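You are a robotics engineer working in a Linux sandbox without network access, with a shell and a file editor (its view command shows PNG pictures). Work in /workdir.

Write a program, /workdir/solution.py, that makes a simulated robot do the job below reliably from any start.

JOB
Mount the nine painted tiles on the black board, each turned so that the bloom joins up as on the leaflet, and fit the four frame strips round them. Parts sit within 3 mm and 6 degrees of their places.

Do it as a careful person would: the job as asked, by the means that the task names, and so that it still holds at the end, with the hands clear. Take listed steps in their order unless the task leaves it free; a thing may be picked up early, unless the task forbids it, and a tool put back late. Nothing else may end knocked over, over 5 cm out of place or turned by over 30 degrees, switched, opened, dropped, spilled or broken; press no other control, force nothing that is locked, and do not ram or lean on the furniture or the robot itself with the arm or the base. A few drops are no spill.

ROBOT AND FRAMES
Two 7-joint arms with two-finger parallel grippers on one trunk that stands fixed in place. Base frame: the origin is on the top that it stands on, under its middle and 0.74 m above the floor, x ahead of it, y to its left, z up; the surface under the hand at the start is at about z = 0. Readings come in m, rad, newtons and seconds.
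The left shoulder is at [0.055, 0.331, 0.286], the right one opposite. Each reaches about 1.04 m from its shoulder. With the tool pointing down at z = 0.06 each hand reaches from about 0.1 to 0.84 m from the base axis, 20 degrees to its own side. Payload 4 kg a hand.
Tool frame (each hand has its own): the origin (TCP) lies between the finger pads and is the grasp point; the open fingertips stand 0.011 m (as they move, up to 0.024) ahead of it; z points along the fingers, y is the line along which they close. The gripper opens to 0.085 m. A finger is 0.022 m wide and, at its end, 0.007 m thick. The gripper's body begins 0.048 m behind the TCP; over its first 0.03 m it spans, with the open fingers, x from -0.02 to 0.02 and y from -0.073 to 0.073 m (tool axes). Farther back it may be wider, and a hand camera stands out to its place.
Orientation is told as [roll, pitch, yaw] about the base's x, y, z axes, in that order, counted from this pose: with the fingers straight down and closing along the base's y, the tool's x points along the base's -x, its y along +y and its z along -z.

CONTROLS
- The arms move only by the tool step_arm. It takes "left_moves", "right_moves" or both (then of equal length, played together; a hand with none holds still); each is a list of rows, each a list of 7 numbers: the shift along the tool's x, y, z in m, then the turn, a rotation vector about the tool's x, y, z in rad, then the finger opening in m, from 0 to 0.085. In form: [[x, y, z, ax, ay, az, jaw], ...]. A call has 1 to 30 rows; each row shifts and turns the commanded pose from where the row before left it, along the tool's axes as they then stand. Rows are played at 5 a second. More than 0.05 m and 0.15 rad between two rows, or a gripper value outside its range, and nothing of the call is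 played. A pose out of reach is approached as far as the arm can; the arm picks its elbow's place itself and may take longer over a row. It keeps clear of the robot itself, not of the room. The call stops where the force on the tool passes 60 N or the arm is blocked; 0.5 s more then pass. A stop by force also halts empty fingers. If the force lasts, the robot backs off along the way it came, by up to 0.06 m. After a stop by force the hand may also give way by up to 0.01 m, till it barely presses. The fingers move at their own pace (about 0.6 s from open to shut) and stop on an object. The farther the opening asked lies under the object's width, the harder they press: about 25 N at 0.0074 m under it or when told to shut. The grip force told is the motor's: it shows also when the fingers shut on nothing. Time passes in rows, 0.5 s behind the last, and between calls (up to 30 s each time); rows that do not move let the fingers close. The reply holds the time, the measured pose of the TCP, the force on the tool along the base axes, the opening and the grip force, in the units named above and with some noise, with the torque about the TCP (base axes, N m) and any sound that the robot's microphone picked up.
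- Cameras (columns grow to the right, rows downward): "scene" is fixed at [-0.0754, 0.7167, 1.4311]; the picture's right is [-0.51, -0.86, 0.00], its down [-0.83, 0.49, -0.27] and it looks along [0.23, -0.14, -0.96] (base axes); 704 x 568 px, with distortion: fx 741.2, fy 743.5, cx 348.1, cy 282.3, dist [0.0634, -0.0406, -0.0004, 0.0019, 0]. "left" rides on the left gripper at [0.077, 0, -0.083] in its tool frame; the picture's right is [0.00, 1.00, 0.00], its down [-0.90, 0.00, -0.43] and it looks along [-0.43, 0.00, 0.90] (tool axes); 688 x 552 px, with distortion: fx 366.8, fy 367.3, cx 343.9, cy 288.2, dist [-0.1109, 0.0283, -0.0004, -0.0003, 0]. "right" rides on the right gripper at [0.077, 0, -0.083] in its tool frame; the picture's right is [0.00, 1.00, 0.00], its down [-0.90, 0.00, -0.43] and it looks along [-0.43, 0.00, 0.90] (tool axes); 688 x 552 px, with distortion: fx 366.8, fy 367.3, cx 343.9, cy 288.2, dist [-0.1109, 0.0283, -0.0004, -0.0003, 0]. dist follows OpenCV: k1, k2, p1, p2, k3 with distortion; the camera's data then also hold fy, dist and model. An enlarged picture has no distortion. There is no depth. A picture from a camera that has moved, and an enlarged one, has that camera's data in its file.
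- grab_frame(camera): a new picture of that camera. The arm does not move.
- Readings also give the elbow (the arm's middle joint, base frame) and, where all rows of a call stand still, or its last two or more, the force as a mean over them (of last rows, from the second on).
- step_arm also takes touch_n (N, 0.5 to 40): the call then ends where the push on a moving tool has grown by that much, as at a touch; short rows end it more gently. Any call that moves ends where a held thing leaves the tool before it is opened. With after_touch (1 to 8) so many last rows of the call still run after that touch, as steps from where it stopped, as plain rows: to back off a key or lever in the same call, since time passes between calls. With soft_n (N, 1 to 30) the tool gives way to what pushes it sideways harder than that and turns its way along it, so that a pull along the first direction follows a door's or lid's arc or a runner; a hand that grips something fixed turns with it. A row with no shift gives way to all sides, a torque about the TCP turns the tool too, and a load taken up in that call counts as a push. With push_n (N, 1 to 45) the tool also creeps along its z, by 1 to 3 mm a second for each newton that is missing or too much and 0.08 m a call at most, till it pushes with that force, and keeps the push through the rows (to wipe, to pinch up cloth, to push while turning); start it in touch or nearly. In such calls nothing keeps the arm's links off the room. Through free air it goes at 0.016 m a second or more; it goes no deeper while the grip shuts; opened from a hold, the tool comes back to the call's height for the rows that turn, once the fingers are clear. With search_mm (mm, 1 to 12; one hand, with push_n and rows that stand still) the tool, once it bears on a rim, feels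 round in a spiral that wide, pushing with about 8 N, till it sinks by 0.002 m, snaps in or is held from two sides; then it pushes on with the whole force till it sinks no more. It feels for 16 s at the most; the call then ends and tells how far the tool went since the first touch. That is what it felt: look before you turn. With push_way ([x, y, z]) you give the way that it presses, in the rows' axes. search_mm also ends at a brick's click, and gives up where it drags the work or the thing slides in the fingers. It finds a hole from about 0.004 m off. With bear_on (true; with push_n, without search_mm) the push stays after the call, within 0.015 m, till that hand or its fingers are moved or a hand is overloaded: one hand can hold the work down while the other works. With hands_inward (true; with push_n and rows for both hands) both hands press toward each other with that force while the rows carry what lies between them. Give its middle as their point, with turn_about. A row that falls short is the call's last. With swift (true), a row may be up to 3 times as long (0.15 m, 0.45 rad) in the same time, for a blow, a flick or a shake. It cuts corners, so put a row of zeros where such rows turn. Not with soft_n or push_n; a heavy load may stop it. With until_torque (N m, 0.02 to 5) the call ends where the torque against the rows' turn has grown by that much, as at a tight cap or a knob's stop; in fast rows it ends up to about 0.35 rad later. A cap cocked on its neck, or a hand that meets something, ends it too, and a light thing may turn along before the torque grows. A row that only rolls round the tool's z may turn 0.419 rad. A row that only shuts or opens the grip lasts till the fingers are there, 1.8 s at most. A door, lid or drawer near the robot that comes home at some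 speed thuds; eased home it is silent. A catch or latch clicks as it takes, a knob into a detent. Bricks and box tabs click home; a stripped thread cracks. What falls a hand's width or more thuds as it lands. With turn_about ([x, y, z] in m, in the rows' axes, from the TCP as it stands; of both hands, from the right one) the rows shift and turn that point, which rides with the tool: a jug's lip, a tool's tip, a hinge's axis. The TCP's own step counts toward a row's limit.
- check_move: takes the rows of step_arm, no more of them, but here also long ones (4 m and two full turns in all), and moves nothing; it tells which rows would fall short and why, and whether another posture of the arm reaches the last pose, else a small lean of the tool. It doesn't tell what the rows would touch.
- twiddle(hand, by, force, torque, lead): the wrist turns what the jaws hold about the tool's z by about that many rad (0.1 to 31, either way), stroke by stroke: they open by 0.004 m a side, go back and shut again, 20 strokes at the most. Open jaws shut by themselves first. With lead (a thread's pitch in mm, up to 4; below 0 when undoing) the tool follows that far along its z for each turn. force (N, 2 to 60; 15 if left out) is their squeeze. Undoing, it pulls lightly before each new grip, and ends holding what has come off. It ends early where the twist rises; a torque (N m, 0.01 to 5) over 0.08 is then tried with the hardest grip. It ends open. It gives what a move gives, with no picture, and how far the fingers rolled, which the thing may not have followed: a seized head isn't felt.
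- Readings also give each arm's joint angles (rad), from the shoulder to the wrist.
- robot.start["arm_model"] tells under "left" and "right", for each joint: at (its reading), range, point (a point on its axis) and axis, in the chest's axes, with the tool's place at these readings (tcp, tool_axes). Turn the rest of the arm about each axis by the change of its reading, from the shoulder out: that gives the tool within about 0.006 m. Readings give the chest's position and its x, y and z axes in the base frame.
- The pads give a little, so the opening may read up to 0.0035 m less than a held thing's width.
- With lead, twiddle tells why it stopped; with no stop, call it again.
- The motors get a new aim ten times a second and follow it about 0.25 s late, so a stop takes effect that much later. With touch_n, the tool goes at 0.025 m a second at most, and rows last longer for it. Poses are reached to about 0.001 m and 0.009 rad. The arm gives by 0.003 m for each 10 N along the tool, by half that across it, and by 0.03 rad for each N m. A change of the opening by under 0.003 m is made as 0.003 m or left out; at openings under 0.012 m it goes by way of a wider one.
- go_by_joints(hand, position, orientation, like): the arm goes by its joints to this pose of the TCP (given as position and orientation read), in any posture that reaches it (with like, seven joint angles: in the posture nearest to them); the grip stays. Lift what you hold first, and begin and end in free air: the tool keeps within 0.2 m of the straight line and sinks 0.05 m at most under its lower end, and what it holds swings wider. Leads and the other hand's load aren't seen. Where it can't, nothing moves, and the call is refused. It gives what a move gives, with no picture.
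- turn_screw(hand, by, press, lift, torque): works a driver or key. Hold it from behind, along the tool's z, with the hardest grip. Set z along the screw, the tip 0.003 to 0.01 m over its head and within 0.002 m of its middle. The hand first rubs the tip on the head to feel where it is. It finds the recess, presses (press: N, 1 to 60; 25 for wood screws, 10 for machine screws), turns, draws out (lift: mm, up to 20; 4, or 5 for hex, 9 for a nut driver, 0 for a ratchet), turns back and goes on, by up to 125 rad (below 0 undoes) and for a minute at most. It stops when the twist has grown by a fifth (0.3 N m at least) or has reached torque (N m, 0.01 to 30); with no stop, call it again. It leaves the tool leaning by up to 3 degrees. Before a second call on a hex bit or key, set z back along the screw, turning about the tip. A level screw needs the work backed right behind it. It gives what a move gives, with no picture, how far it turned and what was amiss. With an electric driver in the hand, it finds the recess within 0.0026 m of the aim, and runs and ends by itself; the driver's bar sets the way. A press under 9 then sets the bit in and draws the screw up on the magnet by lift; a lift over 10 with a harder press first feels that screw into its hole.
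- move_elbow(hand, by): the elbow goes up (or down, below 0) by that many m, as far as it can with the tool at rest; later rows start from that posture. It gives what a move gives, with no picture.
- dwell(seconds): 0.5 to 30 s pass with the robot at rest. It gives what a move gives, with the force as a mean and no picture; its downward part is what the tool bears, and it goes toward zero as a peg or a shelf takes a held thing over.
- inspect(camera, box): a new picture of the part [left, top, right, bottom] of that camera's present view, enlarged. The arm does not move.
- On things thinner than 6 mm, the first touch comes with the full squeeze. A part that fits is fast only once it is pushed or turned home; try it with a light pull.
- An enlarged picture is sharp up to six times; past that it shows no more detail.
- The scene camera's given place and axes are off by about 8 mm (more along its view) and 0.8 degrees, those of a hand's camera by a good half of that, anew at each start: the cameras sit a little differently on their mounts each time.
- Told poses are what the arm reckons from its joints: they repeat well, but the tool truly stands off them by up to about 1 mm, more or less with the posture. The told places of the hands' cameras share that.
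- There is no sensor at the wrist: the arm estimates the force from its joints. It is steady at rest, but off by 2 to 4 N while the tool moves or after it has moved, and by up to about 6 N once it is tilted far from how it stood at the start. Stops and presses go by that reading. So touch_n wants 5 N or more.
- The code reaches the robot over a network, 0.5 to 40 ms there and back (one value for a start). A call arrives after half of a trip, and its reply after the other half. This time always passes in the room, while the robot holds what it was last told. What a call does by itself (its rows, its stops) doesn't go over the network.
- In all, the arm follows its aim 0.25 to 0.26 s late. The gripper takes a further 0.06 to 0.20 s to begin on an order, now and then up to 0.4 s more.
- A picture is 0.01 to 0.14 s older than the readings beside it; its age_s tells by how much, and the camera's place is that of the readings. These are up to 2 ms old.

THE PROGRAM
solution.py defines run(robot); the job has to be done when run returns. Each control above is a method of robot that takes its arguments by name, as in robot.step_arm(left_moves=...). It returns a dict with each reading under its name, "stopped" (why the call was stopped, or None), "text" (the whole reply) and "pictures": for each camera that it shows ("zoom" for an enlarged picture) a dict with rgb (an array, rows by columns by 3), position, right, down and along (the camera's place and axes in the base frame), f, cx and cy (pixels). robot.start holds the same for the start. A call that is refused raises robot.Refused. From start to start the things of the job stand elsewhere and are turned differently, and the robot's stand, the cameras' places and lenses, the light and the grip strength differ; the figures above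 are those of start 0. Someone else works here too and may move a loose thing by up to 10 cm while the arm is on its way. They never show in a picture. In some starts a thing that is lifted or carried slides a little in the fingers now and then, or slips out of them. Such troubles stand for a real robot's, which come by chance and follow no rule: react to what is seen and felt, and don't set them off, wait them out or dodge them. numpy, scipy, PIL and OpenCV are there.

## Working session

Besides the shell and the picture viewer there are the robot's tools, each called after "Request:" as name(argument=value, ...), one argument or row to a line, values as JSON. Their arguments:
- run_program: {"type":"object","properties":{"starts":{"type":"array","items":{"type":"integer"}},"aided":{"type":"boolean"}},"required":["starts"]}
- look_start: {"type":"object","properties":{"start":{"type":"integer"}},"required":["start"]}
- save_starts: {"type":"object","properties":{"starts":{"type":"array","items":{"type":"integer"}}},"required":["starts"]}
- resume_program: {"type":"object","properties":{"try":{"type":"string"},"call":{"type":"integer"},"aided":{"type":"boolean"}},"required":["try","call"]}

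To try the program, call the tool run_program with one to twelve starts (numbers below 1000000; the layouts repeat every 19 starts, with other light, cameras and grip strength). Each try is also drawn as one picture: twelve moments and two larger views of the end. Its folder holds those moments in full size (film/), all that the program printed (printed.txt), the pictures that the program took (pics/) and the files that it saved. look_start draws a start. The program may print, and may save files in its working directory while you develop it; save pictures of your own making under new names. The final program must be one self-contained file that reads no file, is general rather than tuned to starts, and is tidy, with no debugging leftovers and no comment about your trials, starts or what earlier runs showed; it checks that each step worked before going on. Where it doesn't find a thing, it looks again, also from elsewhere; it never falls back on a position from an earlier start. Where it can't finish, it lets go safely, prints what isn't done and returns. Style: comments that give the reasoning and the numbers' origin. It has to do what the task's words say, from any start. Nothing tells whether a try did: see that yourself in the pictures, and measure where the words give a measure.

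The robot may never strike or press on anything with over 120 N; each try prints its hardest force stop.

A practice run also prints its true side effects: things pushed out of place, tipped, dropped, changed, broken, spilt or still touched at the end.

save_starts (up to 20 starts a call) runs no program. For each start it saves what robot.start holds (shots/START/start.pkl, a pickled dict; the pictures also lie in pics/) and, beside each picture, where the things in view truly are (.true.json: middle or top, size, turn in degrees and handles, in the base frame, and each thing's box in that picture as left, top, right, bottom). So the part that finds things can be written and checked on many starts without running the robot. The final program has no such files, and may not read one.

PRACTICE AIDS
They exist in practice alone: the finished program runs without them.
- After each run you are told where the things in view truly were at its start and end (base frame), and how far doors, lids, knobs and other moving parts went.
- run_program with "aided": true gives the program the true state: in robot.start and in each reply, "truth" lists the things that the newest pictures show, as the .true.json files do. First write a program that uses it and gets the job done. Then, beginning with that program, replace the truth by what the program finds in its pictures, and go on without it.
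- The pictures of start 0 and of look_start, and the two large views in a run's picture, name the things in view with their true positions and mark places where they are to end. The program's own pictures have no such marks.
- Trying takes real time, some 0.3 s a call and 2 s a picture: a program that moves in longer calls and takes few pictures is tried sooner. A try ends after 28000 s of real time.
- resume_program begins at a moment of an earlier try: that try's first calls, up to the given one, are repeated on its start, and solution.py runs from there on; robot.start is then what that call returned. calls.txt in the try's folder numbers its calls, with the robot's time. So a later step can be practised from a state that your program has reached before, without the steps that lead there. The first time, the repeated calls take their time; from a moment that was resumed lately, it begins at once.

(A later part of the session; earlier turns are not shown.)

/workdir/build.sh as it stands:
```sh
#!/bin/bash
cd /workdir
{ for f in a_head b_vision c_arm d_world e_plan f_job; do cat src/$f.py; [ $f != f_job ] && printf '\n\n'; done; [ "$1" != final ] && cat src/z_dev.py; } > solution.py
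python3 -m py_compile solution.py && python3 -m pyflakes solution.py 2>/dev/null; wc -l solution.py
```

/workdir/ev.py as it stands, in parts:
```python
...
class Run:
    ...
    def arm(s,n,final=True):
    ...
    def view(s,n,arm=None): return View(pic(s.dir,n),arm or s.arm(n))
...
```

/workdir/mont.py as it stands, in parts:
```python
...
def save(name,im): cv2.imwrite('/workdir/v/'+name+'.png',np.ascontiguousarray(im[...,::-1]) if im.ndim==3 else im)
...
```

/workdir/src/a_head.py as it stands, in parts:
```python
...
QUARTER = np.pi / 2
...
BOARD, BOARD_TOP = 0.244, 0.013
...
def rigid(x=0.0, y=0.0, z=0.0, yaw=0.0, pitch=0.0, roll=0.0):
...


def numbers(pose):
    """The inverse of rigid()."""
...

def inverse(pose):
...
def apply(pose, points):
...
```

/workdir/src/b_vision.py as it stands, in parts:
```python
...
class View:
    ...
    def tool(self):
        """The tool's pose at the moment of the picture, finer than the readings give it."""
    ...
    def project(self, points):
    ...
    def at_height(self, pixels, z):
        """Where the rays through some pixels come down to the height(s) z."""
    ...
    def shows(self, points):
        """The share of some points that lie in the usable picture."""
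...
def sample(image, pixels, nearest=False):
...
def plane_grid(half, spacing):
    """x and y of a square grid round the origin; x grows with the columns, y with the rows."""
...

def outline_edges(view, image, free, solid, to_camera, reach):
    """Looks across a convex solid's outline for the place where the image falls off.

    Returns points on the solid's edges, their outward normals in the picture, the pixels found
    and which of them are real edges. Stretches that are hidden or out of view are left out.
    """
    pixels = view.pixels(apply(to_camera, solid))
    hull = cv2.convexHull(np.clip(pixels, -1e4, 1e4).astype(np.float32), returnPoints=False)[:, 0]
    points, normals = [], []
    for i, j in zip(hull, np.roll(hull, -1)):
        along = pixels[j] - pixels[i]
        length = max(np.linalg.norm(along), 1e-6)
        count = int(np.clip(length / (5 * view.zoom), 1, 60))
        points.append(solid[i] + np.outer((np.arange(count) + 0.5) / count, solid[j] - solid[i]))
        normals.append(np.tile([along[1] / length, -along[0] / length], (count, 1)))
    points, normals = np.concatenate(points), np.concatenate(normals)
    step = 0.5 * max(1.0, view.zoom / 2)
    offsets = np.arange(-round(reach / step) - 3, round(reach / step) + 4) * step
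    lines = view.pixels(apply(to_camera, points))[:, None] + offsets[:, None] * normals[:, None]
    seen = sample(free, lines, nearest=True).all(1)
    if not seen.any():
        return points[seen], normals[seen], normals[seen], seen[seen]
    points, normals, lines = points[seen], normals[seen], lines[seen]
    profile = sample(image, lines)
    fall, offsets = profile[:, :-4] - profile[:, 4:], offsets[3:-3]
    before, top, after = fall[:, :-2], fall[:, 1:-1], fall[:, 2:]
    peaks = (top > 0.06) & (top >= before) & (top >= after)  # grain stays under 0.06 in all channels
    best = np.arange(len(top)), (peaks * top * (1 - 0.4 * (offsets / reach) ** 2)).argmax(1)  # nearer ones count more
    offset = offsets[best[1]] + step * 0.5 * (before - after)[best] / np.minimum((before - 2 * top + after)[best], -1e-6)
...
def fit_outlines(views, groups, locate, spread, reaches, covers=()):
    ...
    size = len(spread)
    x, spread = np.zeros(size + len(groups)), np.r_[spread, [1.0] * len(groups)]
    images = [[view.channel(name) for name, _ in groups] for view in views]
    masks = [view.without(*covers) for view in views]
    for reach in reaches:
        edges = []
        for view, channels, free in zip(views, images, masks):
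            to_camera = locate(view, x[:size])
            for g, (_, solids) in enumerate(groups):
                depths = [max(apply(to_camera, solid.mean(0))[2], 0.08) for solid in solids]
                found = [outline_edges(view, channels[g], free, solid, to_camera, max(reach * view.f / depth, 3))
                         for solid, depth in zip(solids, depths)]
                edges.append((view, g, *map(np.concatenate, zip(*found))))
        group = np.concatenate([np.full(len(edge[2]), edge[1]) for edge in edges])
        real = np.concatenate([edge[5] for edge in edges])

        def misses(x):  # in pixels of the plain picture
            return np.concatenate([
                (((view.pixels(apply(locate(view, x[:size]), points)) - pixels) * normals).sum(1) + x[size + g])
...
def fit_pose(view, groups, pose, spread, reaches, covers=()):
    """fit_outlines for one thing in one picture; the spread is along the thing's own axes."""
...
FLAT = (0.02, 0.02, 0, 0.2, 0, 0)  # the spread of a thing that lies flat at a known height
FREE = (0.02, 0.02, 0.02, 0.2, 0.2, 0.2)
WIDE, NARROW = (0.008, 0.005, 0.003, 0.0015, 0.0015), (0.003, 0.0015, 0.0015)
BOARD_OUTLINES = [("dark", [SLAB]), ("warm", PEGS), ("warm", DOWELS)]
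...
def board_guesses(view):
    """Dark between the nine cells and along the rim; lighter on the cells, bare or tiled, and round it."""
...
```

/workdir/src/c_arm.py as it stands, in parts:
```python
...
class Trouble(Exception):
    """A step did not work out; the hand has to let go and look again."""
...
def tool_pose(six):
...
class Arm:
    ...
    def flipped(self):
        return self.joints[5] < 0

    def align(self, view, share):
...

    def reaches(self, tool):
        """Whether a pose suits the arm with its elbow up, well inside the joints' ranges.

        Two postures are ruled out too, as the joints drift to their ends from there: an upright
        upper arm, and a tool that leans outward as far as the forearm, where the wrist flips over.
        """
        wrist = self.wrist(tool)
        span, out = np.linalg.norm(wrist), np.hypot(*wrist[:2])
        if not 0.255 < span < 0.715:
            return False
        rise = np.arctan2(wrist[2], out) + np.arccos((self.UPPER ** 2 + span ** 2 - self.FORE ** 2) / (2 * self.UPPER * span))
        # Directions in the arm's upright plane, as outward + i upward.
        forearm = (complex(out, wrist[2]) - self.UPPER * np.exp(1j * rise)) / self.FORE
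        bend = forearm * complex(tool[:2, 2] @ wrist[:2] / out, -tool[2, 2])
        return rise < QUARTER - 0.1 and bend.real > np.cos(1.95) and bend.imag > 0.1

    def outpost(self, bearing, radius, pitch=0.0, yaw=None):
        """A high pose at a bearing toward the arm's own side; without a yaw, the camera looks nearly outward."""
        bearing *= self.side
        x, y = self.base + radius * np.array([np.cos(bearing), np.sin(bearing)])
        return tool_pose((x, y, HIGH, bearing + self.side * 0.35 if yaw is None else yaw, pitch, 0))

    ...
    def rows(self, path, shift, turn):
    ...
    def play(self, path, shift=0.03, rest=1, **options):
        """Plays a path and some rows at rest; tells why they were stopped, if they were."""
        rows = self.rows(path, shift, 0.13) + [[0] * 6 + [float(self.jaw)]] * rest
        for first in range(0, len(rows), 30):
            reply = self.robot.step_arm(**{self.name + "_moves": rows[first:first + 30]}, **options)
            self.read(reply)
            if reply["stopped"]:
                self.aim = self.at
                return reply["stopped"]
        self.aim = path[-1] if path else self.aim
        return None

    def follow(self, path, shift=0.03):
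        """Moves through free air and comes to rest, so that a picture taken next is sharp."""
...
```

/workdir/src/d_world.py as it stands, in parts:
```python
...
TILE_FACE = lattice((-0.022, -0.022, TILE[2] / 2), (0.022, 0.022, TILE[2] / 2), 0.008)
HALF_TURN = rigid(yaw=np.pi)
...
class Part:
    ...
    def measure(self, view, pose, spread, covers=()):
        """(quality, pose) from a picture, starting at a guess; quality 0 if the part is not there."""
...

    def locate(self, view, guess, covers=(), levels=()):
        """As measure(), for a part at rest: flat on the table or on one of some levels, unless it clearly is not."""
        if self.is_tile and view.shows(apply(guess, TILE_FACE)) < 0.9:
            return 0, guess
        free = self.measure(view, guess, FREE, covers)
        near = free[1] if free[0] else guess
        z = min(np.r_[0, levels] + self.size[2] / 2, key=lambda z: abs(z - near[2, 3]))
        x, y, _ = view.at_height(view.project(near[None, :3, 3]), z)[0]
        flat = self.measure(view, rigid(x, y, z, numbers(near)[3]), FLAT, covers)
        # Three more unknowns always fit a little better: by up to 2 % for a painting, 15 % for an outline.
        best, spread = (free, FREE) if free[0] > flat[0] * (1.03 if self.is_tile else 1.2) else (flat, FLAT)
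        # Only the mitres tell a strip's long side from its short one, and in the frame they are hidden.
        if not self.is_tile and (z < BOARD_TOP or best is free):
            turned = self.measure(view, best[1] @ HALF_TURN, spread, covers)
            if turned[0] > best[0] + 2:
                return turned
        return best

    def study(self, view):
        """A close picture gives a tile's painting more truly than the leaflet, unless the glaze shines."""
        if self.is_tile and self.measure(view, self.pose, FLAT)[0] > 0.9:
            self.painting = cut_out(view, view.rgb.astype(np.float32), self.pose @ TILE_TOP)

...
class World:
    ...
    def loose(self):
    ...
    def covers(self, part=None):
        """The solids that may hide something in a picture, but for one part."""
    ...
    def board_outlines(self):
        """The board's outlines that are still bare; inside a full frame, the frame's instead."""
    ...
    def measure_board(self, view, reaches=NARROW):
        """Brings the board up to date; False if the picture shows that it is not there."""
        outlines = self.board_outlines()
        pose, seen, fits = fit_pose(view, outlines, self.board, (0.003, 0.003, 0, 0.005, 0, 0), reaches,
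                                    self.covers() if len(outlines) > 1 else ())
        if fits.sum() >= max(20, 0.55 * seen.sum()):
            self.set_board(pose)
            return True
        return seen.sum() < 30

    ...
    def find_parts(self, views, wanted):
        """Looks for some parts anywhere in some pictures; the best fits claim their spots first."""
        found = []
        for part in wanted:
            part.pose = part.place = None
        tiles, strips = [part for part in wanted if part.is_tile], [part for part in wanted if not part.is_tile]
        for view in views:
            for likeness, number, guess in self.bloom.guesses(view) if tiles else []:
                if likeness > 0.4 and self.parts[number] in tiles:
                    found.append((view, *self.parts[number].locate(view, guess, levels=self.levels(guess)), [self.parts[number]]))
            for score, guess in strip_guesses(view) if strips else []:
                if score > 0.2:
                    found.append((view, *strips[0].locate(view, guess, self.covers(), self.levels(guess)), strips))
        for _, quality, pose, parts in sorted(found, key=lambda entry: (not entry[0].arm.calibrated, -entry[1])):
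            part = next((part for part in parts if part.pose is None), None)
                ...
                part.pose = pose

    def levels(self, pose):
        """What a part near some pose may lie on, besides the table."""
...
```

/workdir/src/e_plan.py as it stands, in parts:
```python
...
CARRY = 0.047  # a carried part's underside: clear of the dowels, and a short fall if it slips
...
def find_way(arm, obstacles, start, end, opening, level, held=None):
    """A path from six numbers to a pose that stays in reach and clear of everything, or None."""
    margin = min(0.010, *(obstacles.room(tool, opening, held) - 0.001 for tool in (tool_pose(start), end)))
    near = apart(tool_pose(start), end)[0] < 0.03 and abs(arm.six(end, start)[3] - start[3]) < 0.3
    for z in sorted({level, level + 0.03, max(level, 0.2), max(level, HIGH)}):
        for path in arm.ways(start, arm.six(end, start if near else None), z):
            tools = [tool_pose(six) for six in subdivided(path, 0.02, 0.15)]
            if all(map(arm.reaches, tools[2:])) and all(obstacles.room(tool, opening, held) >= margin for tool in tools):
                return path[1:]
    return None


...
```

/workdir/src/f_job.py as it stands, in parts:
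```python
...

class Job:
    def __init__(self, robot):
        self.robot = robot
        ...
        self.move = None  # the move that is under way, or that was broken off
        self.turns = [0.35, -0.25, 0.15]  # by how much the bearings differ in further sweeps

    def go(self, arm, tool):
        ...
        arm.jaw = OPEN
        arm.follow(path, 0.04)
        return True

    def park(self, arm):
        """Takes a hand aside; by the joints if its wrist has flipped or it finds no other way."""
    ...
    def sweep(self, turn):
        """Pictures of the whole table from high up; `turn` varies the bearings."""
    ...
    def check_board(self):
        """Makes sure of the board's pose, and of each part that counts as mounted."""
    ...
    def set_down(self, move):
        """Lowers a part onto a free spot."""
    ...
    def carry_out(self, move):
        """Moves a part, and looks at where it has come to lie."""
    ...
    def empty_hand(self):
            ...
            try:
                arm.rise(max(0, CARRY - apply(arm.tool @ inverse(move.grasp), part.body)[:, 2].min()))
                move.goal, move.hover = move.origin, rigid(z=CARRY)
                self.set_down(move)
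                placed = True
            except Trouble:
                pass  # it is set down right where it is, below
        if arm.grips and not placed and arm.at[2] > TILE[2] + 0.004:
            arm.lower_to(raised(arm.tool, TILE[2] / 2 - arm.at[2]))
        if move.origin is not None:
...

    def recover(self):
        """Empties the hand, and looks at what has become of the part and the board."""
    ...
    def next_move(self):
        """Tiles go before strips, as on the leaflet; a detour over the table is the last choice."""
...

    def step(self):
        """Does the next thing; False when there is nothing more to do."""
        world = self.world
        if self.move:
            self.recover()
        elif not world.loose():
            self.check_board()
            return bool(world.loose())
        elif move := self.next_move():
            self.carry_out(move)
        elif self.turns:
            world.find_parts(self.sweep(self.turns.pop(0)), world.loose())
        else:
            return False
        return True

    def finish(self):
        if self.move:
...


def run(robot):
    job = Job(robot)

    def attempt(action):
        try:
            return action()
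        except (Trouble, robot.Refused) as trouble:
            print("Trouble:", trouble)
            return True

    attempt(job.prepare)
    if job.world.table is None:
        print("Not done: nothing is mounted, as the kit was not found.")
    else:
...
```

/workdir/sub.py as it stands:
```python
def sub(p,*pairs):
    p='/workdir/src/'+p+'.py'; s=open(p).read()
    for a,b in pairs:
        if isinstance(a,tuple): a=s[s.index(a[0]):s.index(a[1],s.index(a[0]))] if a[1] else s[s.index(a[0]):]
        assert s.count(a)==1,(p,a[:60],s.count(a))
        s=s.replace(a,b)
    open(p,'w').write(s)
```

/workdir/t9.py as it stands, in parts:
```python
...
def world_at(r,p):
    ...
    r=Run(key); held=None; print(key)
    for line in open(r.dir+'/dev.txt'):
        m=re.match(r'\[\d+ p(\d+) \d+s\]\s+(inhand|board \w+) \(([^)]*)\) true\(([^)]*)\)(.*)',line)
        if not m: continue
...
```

View /workdir/v/m.png

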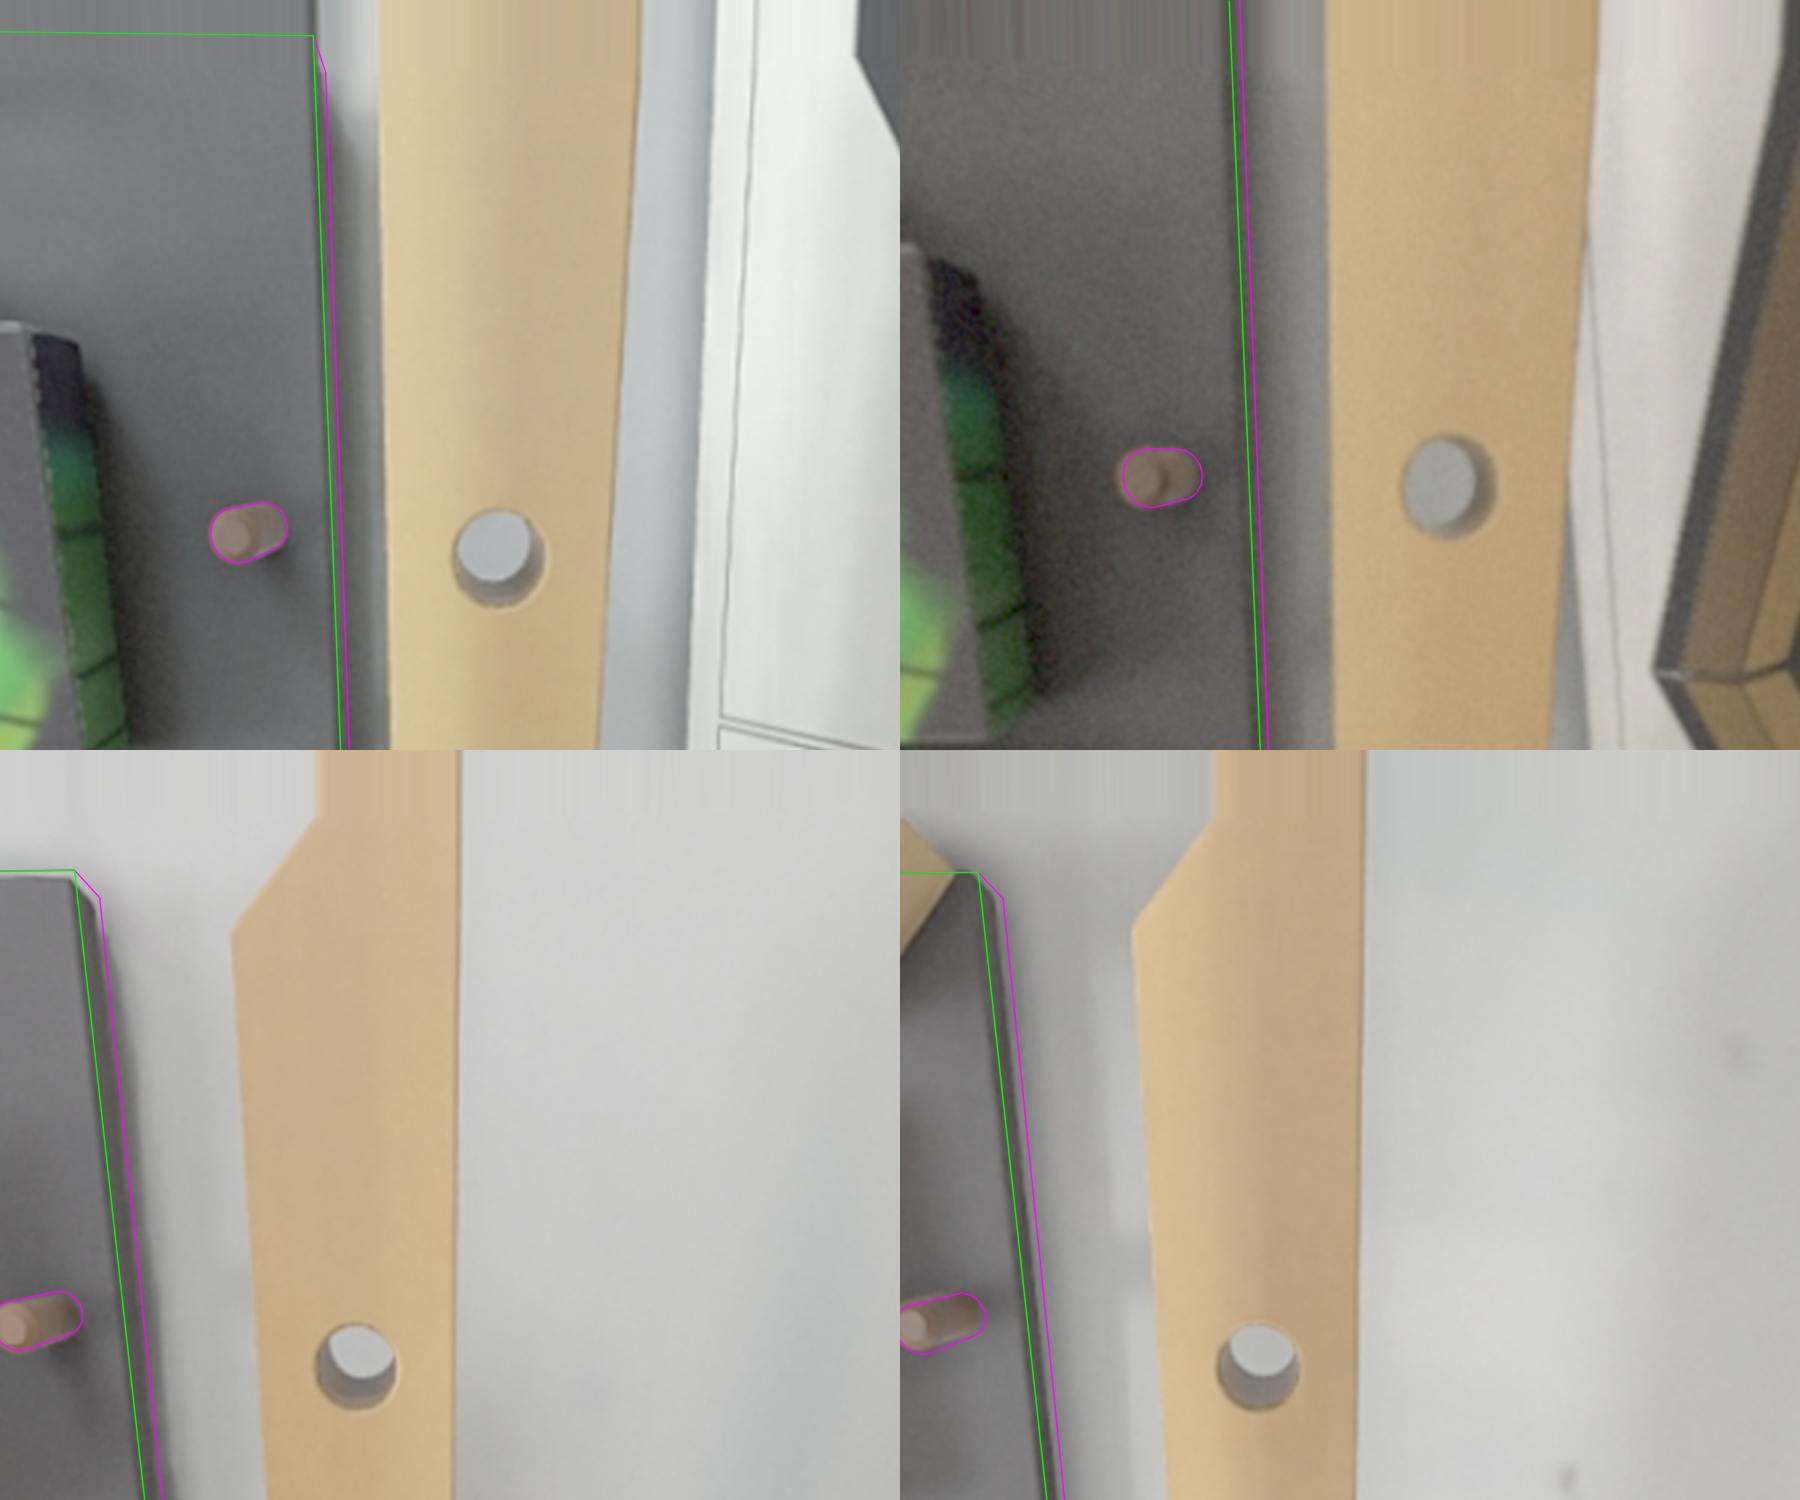

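```bash
cd /workdir; cat > p18.py <<'E'
from sub import sub
sub('c_arm',
("""        return self.joints[5] < 0
""",'''        """Whether the shoulder or the wrist is bent the other way, which leaves the joints little range."""
        return min(self.joints[1], self.joints[5]) < 0
'''),
(("    def reaches(self","    def outpost"),'''    def ease(self, tool):
        """How well a pose suits the arm with its elbow up: about the angle that is left to the nearest limit.

        The limits lie a little inside the joints' ranges. They also rule out the two postures where the
        arm would flip over: an upright upper arm, and a tool that leans outward as far as the forearm.
        """
        wrist = self.wrist(tool)
        span, out = np.linalg.norm(wrist), np.hypot(*wrist[:2])
        lift = np.arccos(np.clip((self.UPPER ** 2 + span ** 2 - self.FORE ** 2) / (2 * self.UPPER * span), -1, 1))
        rise = np.arctan2(wrist[2], out) + lift
        # Directions in the arm's upright plane, as outward + i upward.
        forearm = (complex(out, wrist[2]) - self.UPPER * np.exp(1j * rise)) / self.FORE
        bend = forearm * complex(tool[:2, 2] @ wrist[:2] / out, -tool[2, 2])
        return min(4 * (span - 0.255), 10 * (0.715 - span), QUARTER - 0.1 - rise, bend.real - np.cos(1.95), bend.imag - 0.1)

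    def reaches(self, tool):
        return self.ease(tool) > 0

'''),
)
sub('e_plan',
('''    """A path from six numbers to a pose that stays in reach and clear of everything, or None."""
''','''    """A path from six numbers to a pose that stays in reach and clear of everything, or None.

    Where one of its ends is close to something or to a limit, the path may come as close.
    """
    ease = min(0, *(arm.ease(tool) - 0.02 for tool in (tool_pose(start), end)))
'''),
("            if all(map(arm.reaches, tools[2:])) and all(","            if min(map(arm.ease, tools)) >= ease and all("),
)
sub('d_world',
(("    def locate(self","    def study"),
'''    def resting(self, view, guess, covers, levels):
        """As measure(), for a part at rest: flat on the table or on one of some levels, unless it clearly is not."""
        quality, free = self.measure(view, guess, FREE, covers)
        near = free if quality else guess
        z = min(np.r_[0, levels] + self.size[2] / 2, key=lambda z: abs(z - near[2, 3]))
        x, y, _ = view.at_height(view.project(near[None, :3, 3]), z)[0]
        flat = self.measure(view, rigid(x, y, z, numbers(near)[3]), FLAT, covers)
        # Three more unknowns always fit a little better: by up to 2 % for a painting, 15 % for an outline.
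        return max(flat, (quality / (1.03 if self.is_tile else 1.2), free), key=lambda entry: entry[0])

    def locate(self, view, guess, covers, levels):
        """As resting(); only the mitres tell a strip's long side from its short one, and the frame hides them."""
        if self.is_tile:
            return self.resting(view, guess, covers, levels) if view.shows(apply(guess, TILE_FACE)) > 0.9 else (0, guess)
        quality, pose = self.resting(view, guess, covers, levels)
        if abs(pose[2, 3] - self.places[0][2, 3]) > 0.001:
            turned = self.resting(view, (pose if quality else guess) @ HALF_TURN, covers, levels)
            if turned[0] > quality + 2:
                return turned
        return quality, pose

'''),
("locate(view, guess, levels=self.levels(guess))","locate(view, guess, (), self.levels(guess))"),
("if fits.sum() >= max(20, 0.55 * seen.sum()):","if fits.sum() >= max(14, 0.55 * seen.sum()):  # a dowel alone has 16 points or more"),
("return seen.sum() < 30","return seen.sum() < 25"),
)
sub('b_vision',
("def outline_edges(view, image, free, solid, to_camera, reach):","def outline_edges(view, image, free, solid, to_camera, reach, foot):"),
("Stretches that are hidden or out of view are left out.","Stretches that are hidden, out of view or below `foot` are left out."),
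("    seen = sample(free, lines, nearest=True).all(1)\n","    seen = sample(free, lines, nearest=True).all(1) & (points[:, 2] > foot)\n"),
("            for g, (_, solids) in enumerate(groups):\n","            for g, (name, solids) in enumerate(groups):\n                foot = 0.001 if name == \"dark\" else -np.inf  # a dark thing's foot merges with its shadow\n"),
("max(reach * view.f / depth, 3))","max(reach * view.f / depth, 3), foot)"),
)
sub('f_job',
("""        arm.follow(path, 0.04)
        return True

    def park""","""        return attempt(arm.follow, path, 0.04)

    def park"""),
("class Job:",'''def attempt(action, *arguments):
    """Whether an action ran to its end; if not, prints why."""
    try:
        action(*arguments)
    except Trouble as trouble:
        print("Trouble:", trouble)
        return False
    return True


class Job:'''),
("""            try:
                arm.rise(max(0, CARRY - apply(arm.tool @ inverse(move.grasp), part.body)[:, 2].min()))
                move.goal, move.hover = move.origin, rigid(z=CARRY)
                self.set_down(move)
                placed = True
            except Trouble:
                pass  # it is set down right where it is, below
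""","""            move.goal, move.hover = move.origin, rigid(z=CARRY)
            lowest = apply(arm.tool @ inverse(move.grasp), part.body)[:, 2].min()
            placed = attempt(arm.rise, max(0, CARRY - lowest)) and attempt(self.set_down, move)
"""),
(("    def step(self","    def finish"),'''    def step(self):
        """Does the next thing, or notes that there is nothing more to do."""
        world = self.world
        if self.move:
            self.recover()
        elif not world.loose():
            self.check_board()
            self.over = not world.loose()
        elif move := self.next_move():
            self.carry_out(move)
        elif self.turns:
            world.find_parts(self.sweep(self.turns.pop(0)), world.loose())
        else:
            self.over = True

'''),
("        self.turns = [0.35","        self.over = False\n        self.turns = [0.35"),
(("def run(robot)",None),'''def run(robot):
    job = Job(robot)
    if any(attempt(job.prepare) for _ in range(2)):
        for _ in range(50):  # the 13 parts take 14 steps if all goes well
            if not job.over:
                attempt(job.step)
    attempt(job.finish)
    if not job.world.parts:
        print("Not done: nothing is mounted, as the kit was not found.")
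    for part in job.world.loose():
        print("Not done:", part.name, "is not mounted.")
'''),
)
sub('c_arm',
("""            reply = self.robot.step_arm(**{self.name + "_moves": rows[first:first + 30]}, **options)
""","""            try:
                reply = self.robot.step_arm(**{self.name + "_moves": rows[first:first + 30]}, **options)
            except self.robot.Refused as refusal:
                self.aim = self.at
                raise Trouble(f"the {self.name} arm refused to move: {refusal}") from refusal
"""))
E
python3 p18.py && ./build.sh; cat > t14.py <<'E'
from t9 import *
# board re-fits on logged pictures, with the present code
for key in sys.argv[1:]:
    r=Run(key); held=None; print(key); cur=None
    for line in open(r.dir+'/dev.txt'):
        m=re.match(r'\[\d+ p(\d+) \d+s\] PLAN (\w+) \w+ [lr]',line)
        if m: cur=m[2]
        m=re.match(r'\[\d+ p(\d+) \d+s\]\s+(inhand|board \w+) \(([^)]*)\) true\(([^)]*)\)(.*)',line)
        if not m: continue
        p=int(m[1]); est=np.array([float(x) for x in m[3].replace('|','').split()])
        if m[2]=='inhand': held=(p,rigid(*est[:3]/1e3,*np.radians(est[3:]))); continue
        if not cur.startswith('strip'): continue
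        w=world_at(r,p); v=r.view(p); tag='empty'
        if held and held[0]==p: w.parts[8+int(cur[5])].pose=held[1]; tag='held '
        pose,seen,fits=fit_pose(v,w.board_outlines(),w.board,(0.003,0.003,0,0.005,0,0),NARROW,w.covers())
        print(p,r.looks[p]['arm'][0],tag,'old',est[[0,1,3]],'new',np.round(numbers(pose)[[0,1,3]]*(1e3,1e3,57.296),1),m[5].strip(),fits.tolist(),seen.tolist())
    w=world_at(r,14); vs=[r.view(p,r.arm(p,final=False)) for p in range(1,15)]
    print('finds',[ (int(fits[0]),int(seen[0])) for v in vs for s,g in board_guesses(v) if s>.2 for pose,seen,fits in [fit_pose(v,BOARD_OUTLINES,g,FLAT,WIDE)]])
E
sed -i 's/^if __name__==.__main__.:/if __name__=="__main__":/' t9.py; python3 t14.py 018_start209 018_start222 018_start218 2>&1 | cut -c1-200
```

```text
1594 solution.py
018_start209
72 l held  old [389.7 431.5 -91.1] new [389.8 431.5 -91.1] [61, 47]/[62, 50] [21, 46] [22, 50]
74 l empty old [389.9 431.2 -91. ] new [389.9 431.2 -91. ] [71, 49]/[73, 52] [71, 49] [73, 52]
77 l held  old [389.9 431.2 -91. ] new [389.7 431.2 -91.1] [1, 41]/[37, 45] [0, 41] [0, 45]
80 l empty old [390.3 430.6 -91.1] new [389.9 430.8 -91.1] [136, 93]/[163, 105] [98, 101] [102, 106]
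83 l held  old [390.3 430.6 -91.1] new [389.7 431.3 -91. ] [1, 37]/[37, 44] [0, 37] [0, 44]
86 l empty old [389.6 431.3 -91.1] new [389.6 431.3 -91.1] [162, 108]/[166, 120] [162, 108] [166, 120]
89 l held  old [389.6 431.  -91. ] new [389.6 431.  -91. ] [16, 32]/[18, 37] [16, 32] [18, 37]
91 l empty old [389.7 430.9 -91.2] new [389.7 430.9 -91.2] [33, 26]/[35, 33] [33, 26] [35, 33]
94 l held  old [389.5 430.5 -91.1] new [389.8 431.  -91.1] [57, 17]/[58, 25] [17, 25] [18, 25]
96 l empty old [389.7 431.2 -91.2] new [389.7 431.2 -91.2] [19, 15]/[20, 21] [19, 15] [20, 21]
99 l held  old [389.8 431.1 -91.1] new [389.8 431.1 -91.1] [32, 17]/[32, 20] [32, 17] [32, 20]
101 l empty old [389.8 431.1 -91.1] new [389.8 431.1 -91.1] [0, 0]/[0, 0] [0, 0] [0, 0]
102 l empty old [389.8 430.5 -91. ] new [389.8 431.1 -91.1] [217]/[220] [0] [0]
finds [(25, 25), (16, 32), (160, 162), (42, 96), (95, 96), (19, 90), (66, 94), (15, 137), (24, 46)]
018_start222
89 l held  old [ 392.    33.7 -100. ] new [ 391.9   33.5 -100. ] [82, 48]/[86, 57] [43, 50] [49, 58]
91 l empty old [391.8  33.7 -99.9] new [391.8  33.7 -99.9] [61, 38]/[74, 52] [61, 38] [74, 52]
94 r held  old [391.8  33.7 -99.9] new [ 390.7   34.6 -100.3] [1, 21]/[35, 27] [0, 21] [0, 27]
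97 r empty old [391.4  33.6 -99.9] new [391.4  33.6 -99.9] [158, 86]/[162, 120] [158, 86] [162, 120]
101 r empty old [391.4  33.8 -99.9] new [391.4  33.8 -99.9] [160, 88]/[167, 120] [160, 88] [167, 120]
105 r held  old [391.   33.8 -99.9] new [391.   33.9 -99.9] [103, 53]/[112, 87] [49, 54] [58, 87]
107 r empty old [390.8  33.9 -99.9] new [390.9  33.8 -99.8] [71, 24]/[71, 39] [18, 26] [18, 39]
110 r held  old [ 391.2   33.9 -100. ] new [391.7  34.3 -99.6] [37, 32]/[37, 37] [0, 32] [0, 37]
112 r empty old [ 390.7   33.7 -100. ] new [ 390.7   33.7 -100. ] [10, 16]/[10, 19] [10, 16] [10, 19]
116 r held  old [ 390.8   34.  -100.1] new [ 390.9   34.  -100. ] [36, 22]/[36, 24] [0, 23] [0, 24]
118 r empty old [ 390.8   34.  -100.1] new [ 390.8   34.  -100.1] [0, 0]/[0, 0] [0, 0] [0, 0]
119 r empty old [ 391.5   33.8 -100. ] new [ 390.8   34.  -100.1] [217]/[225] [0] [0]
finds [(71, 82), (30, 132), (82, 85), (15, 50), (180, 184), (52, 141), (124, 127), (40, 71), (90, 91), (18, 48), (187, 191), (49, 119)]
018_start218
76 l held  old [243.8 148.4 -82.9] new [244.  148.4 -82.9] [77, 51]/[89, 62] [46, 47] [50, 62]
78 l empty old [243.9 148.3 -83. ] new [243.9 148.3 -83. ] [75, 56]/[78, 58] [74, 56] [77, 58]
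81 l held  old [244.1 149.2 -83. ] new [244.2 149.1 -83. ] [63, 23]/[65, 29] [23, 23] [25, 29]
83 l empty old [244.2 148.6 -83.2] new [244.2 148.6 -83.2] [33, 23]/[36, 36] [33, 23] [36, 36]
86 l held  old [244.1 149.  -83. ] new [244.1 149.  -83. ] [43, 39]/[43, 46] [43, 39] [43, 46]
88 l empty old [244.1 149.  -83. ] new [244.1 149.  -83. ] [0, 0]/[0, 0] [0, 0] [0, 0]
91 r held  old [243.7 147.5 -83. ] new [243.9 147.7 -82.9] [38, 20]/[38, 20] [1, 20] [1, 20]
93 r empty old [243.7 147.5 -83. ] new [243.7 147.5 -83. ] [0, 0]/[0, 0] [0, 0] [0, 0]
94 r empty old [243.5 147.  -83. ] new [243.7 147.5 -83. ] [221]/[221] [0] [0]
finds [(81, 82), (19, 84), (110, 114), (8, 47), (92, 114), (35, 138), (168, 172), (45, 132)]
```

```bash
cd /workdir; sed -i 's/(0.003, 0.003, 0, 0.005, 0, 0), reaches/(0.003, 0.003, 0, 0.0015, 0, 0), reaches/' src/d_world.py; ./build.sh; python3 - <<'E'
from t9 import *
r=Run('018_start222'); w=world_at(r,27); ims=[]
for p in (16,18):
    v=r.view(p); x,y=plane_grid(0.135,0.0005); px=v.project(apply(w.board,np.stack([x,-y,np.full_like(x,BOARD_TOP)],-1)))
    ims.append((255*(sample(v.rgb,px)/255.)**.5).astype(np.uint8))
ims.append(cv2.resize(r.view(27).rgb,(657,541)))
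save('m',np.hstack(ims))
E
```

```text
1594 solution.py
```

View /workdir/v/m.png

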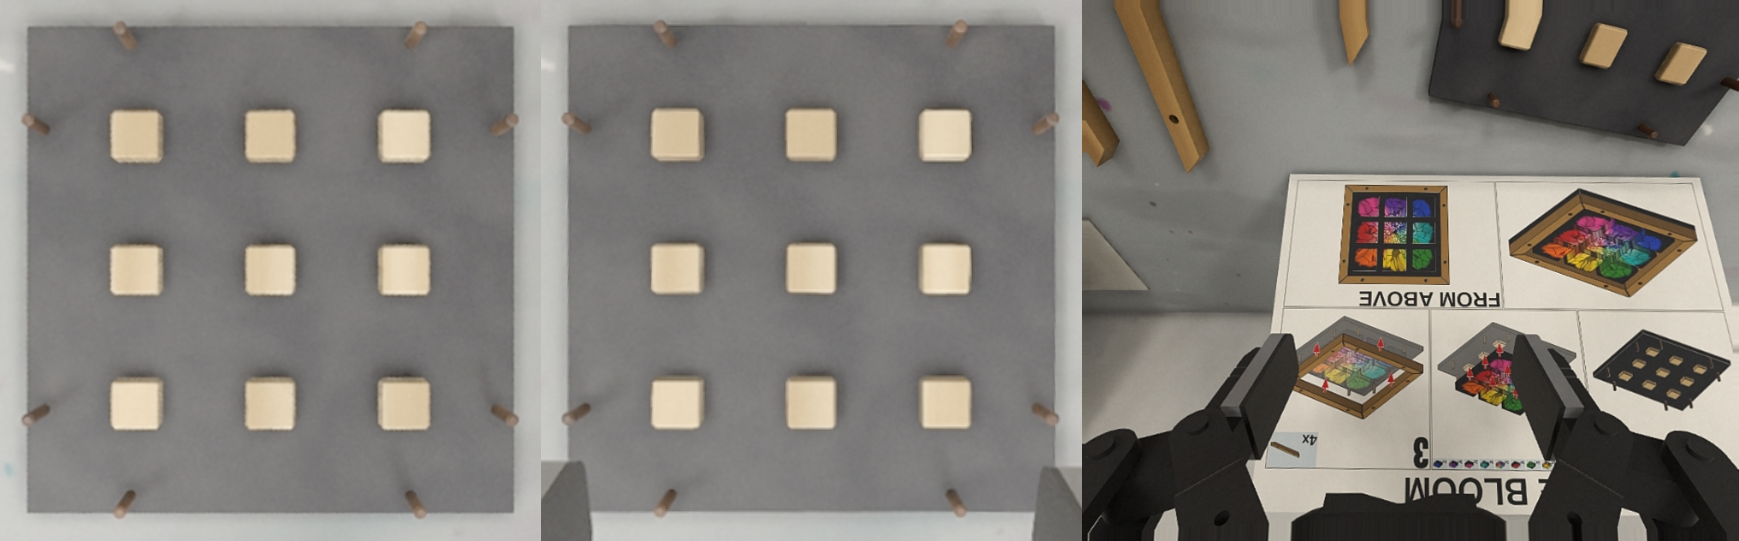

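Request:
run_program(
  starts=[212,221,226,224],
  aided=true,
)

```text
start 212: the program ran to its end; ended at 628 s after 452 calls; force stops 0; side effects: none; picture: runs/020_start212/film.png
truly, at the start (base frame, m): black mounting board middle [0.368, -0.01, 0.018], turned -90.0 degrees; blue bloom tile middle [0.363, 0.353, 0.01], turned 162.0 degrees; purple bloom tile middle [0.255, 0.326, 0.01], turned 16.0 degrees; pink bloom tile middle [0.496, 0.369, 0.01], turned -110.0 degrees; teal bloom tile middle [0.444, 0.251, 0.01], turned -73.0 degrees; white bloom tile middle [0.166, 0.259, 0.01], turned -131.0 degrees; red bloom tile middle [0.128, 0.111, 0.01], turned 174.0 degrees; green bloom tile middle [0.349, 0.269, 0.01], turned 96.0 degrees; yellow bloom tile middle [0.33, 0.171, 0.01], turned 163.0 degrees; orange bloom tile middle [0.424, 0.16, 0.01], turned -38.0 degrees; oak frame strip middle [0.436, -0.18, 0.011], turned 172.0 degrees; oak frame strip middle [0.362, -0.237, 0.011], turned -179.0 degrees; oak frame strip middle [0.302, -0.298, 0.011], turned -9.0 degrees; oak frame strip middle [0.386, -0.44, 0.011], turned -168.0 degrees; leaflet middle [0.677, 0.006, 0.133], turned -89.0 degrees
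truly, at the end (base frame, m): black mounting board middle [0.368, -0.01, 0.018], turned -90.0 degrees; blue bloom tile middle [0.302, 0.056, 0.023], turned -90.0 degrees; purple bloom tile middle [0.302, -0.011, 0.023], turned -91.0 degrees; pink bloom tile middle [0.301, -0.076, 0.023], turned -90.0 degrees; teal bloom tile middle [0.368, 0.055, 0.023], turned -90.0 degrees; white bloom tile middle [0.367, -0.01, 0.023], turned -90.0 degrees; red bloom tile middle [0.368, -0.076, 0.023], turned -89.0 degrees; green bloom tile middle [0.434, 0.056, 0.023], turned -89.0 degrees; yellow bloom tile middle [0.433, -0.01, 0.023], turned -90.0 degrees; orange bloom tile middle [0.433, -0.076, 0.023], turned -90.0 degrees; oak frame strip middle [0.369, -0.123, 0.024], turned 180.0 degrees; oak frame strip middle [0.481, -0.01, 0.024], turned -90.0 degrees; oak frame strip middle [0.255, -0.011, 0.024], turned 90.0 degrees; oak frame strip middle [0.368, 0.103, 0.024], turned 0.0 degrees; painted clock face middle [0.358, -0.535, 0.048], turned -90.0 degrees; face rest middle [0.358, -0.535, 0.023], turned -90.0 degrees

start 221: the program ran to its end; ended at 1052 s after 699 calls; force stops 0; side effects: none; picture: runs/020_start221/film.png
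truly, at the start (base frame, m): black mounting board middle [0.234, 0.129, 0.018], turned -98.0 degrees; blue bloom tile middle [0.232, 0.333, 0.01], turned 65.0 degrees; purple bloom tile middle [0.371, 0.443, 0.01], turned 118.0 degrees; pink bloom tile middle [0.268, 0.458, 0.01], turned -159.0 degrees; teal bloom tile middle [0.447, 0.291, 0.01], turned -115.0 degrees; white bloom tile middle [0.268, 0.556, 0.01], turned 5.0 degrees; red bloom tile middle [0.494, 0.414, 0.01], turned 165.0 degrees; green bloom tile middle [0.076, 0.445, 0.01], turned 150.0 degrees; yellow bloom tile middle [0.36, 0.585, 0.01], turned 70.0 degrees; orange bloom tile middle [0.616, 0.461, 0.01], turned 136.0 degrees; oak frame strip middle [0.358, -0.035, 0.011], turned 0.0 degrees; oak frame strip middle [0.348, -0.077, 0.011], turned 0.0 degrees; oak frame strip middle [0.406, -0.124, 0.011], turned -4.0 degrees; oak frame strip middle [0.315, -0.231, 0.011], turned 148.0 degrees; leaflet middle [0.63, 0.135, 0.133], turned -84.0 degrees
truly, at the end (base frame, m): black mounting board middle [0.234, 0.129, 0.018], turned -98.0 degrees; blue bloom tile middle [0.178, 0.203, 0.023], turned -99.0 degrees; purple bloom tile middle [0.169, 0.138, 0.023], turned -98.0 degrees; pink bloom tile middle [0.159, 0.074, 0.023], turned -98.0 degrees; teal bloom tile middle [0.243, 0.194, 0.023], turned -99.0 degrees; white bloom tile middle [0.234, 0.128, 0.023], turned -98.0 degrees; red bloom tile middle [0.224, 0.063, 0.023], turned -98.0 degrees; green bloom tile middle [0.308, 0.185, 0.023], turned -98.0 degrees; yellow bloom tile middle [0.299, 0.119, 0.023], turned -98.0 degrees; orange bloom tile middle [0.289, 0.055, 0.023], turned -98.0 degrees; oak frame strip middle [0.346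, 0.112, 0.024], turned -99.0 degrees; oak frame strip middle [0.218, 0.017, 0.024], turned 172.0 degrees; oak frame strip middle [0.289, -0.076, 0.009], turned 149.0 degrees; oak frame strip middle [0.123, 0.145, 0.024], turned 82.0 degrees; clock movement middle [0.268, -0.775, 0.025], turned -84.0 degrees; pin holder middle [0.403, -0.833, 0.013], turned -90.0 degrees
Trouble: the left arm did not arrive: stopped in row 29 (left hand): the held thing left the tool; the commanded pose is now the measured one
Trouble: the left arm did not arrive: stopped in row 20 (left hand): the held thing left the tool; the commanded pose is now the measured one
Trouble: the jaws did not close on frame strip 2
Trouble: the jaws did not close on frame strip 2
Trouble: the jaws did not close on frame strip 2
Trouble: the jaws did not close on frame strip 2
Not done: frame strip 2 is not mounted.

start 226: the program ran to its end; ended at 706 s after 488 calls; force stops 0; side effects: none; picture: runs/020_start226/film.png
truly, at the start (base frame, m): black mounting board middle [0.397, -0.002, 0.018], turned -97.0 degrees; blue bloom tile middle [0.169, 0.374, 0.01], turned 98.0 degrees; purple bloom tile middle [0.567, 0.278, 0.01], turned 36.0 degrees; pink bloom tile middle [0.336, 0.321, 0.01], turned 72.0 degrees; teal bloom tile middle [0.316, 0.191, 0.01], turned 28.0 degrees; white bloom tile middle [0.452, 0.223, 0.01], turned -32.0 degrees; red bloom tile middle [0.075, 0.192, 0.01], turned -82.0 degrees; green bloom tile middle [0.215, 0.24, 0.01], turned -147.0 degrees; yellow bloom tile middle [0.536, 0.428, 0.01], turned -48.0 degrees; orange bloom tile middle [0.197, -0.026, 0.01], turned 13.0 degrees; oak frame strip middle [0.257, -0.176, 0.011],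 turned -1.0 degrees; oak frame strip middle [0.306, -0.245, 0.011], turned -179.0 degrees; oak frame strip middle [0.266, -0.285, 0.011], turned 1.0 degrees; oak frame strip middle [0.386, -0.382, 0.011], turned 155.0 degrees; leaflet middle [0.673, -0.048, 0.133], turned -94.0 degrees
truly, at the end (base frame, m): black mounting board middle [0.397, -0.002, 0.018], turned -97.0 degrees; blue bloom tile middle [0.34, 0.071, 0.023], turned -97.0 degrees; purple bloom tile middle [0.331, 0.005, 0.023], turned -97.0 degrees; pink bloom tile middle [0.324, -0.061, 0.023], turned -96.0 degrees; teal bloom tile middle [0.404, 0.063, 0.023], turned -96.0 degrees; white bloom tile middle [0.397, -0.002, 0.023], turned -97.0 degrees; red bloom tile middle [0.389, -0.068, 0.023], turned -97.0 degrees; green bloom tile middle [0.47, 0.056, 0.023], turned -96.0 degrees; yellow bloom tile middle [0.463, -0.01, 0.023], turned -96.0 degrees; orange bloom tile middle [0.455, -0.075, 0.023], turned -96.0 degrees; oak frame strip middle [0.384, -0.114, 0.024], turned 173.0 degrees; oak frame strip middle [0.509, -0.015, 0.024], turned -96.0 degrees; oak frame strip middle [0.285, 0.011, 0.024], turned 84.0 degrees; oak frame strip middle [0.411, 0.11, 0.024], turned -6.0 degrees; painted clock face middle [0.358, -0.535, 0.048], turned -90.0 degrees; face rest middle [0.358, -0.535, 0.023], turned -90.0 degrees
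Trouble: the jaws did not close on the tile for row 1, column 2

start 224: the program ran to its end; ended at 880 s after 599 calls; force stops 0; side effects: none; picture: runs/020_start224/film.png
truly, at the start (base frame, m): black mounting board middle [0.38, -0.058, 0.018], turned -88.0 degrees; blue bloom tile middle [0.416, 0.307, 0.01], turned 63.0 degrees; purple bloom tile middle [0.159, 0.389, 0.01], turned -15.0 degrees; pink bloom tile middle [0.141, 0.044, 0.01], turned -78.0 degrees; teal bloom tile middle [0.515, 0.235, 0.01], turned 105.0 degrees; white bloom tile middle [0.298, 0.311, 0.01], turned -34.0 degrees; red bloom tile middle [0.387, 0.139, 0.01], turned 33.0 degrees; green bloom tile middle [0.296, 0.153, 0.01], turned 87.0 degrees; yellow bloom tile middle [0.217, 0.193, 0.01], turned 65.0 degrees; orange bloom tile middle [0.12, 0.215, 0.01], turned 2.0 degrees; oak frame strip middle [0.415, -0.227, 0.011], turned -6.0 degrees; oak frame strip middle [0.368, -0.314, 0.011], turned -177.0 degrees; oak frame strip middle [0.248, -0.499, 0.011], turned -6.0 degrees; oak frame strip middle [0.308, -0.374, 0.011], turned 174.0 degrees; leaflet middle [0.668, -0.076, 0.133], turned -90.0 degrees; painted clock face middle [0.358, -0.585, 0.048], turned -90.0 degrees
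truly, at the end (base frame, m): black mounting board middle [0.378, -0.057, 0.018], turned -89.0 degrees; blue bloom tile middle [0.31, 0.007, 0.023], turned -90.0 degrees; purple bloom tile middle [0.311, -0.059, 0.023], turned -90.0 degrees; pink bloom tile middle [0.313, -0.124, 0.023], turned -89.0 degrees; teal bloom tile middle [0.376, 0.008, 0.023], turned -89.0 degrees; white bloom tile middle [0.377, -0.057, 0.023], turned -89.0 degrees; red bloom tile middle [0.379, -0.123, 0.023], turned -89.0 degrees; green bloom tile middle [0.442, 0.009, 0.023], turned -89.0 degrees; yellow bloom tile middle [0.443, -0.056, 0.023], turned -89.0 degrees; orange bloom tile middle [0.444, -0.122, 0.023], turned -89.0 degrees; oak frame strip middle [0.379, -0.171, 0.024], turned -179.0 degrees; oak frame strip middle [0.265, -0.059, 0.024], turned 91.0 degrees; oak frame strip middle [0.376, 0.056, 0.024], turned 1.0 degrees; oak frame strip middle [0.49, -0.056, 0.024], turned -89.0 degrees; painted clock face middle [0.358, -0.587, 0.048], turned -91.0 degrees; face rest middle [0.358, -0.585, 0.023], turned -90.0 degrees
Trouble: the board is not where it was
Trouble: frame strip 4 would not go down into its place
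Trouble: the right arm did not arrive: it fell short
Trouble: the right arm did not arrive: it fell short
```

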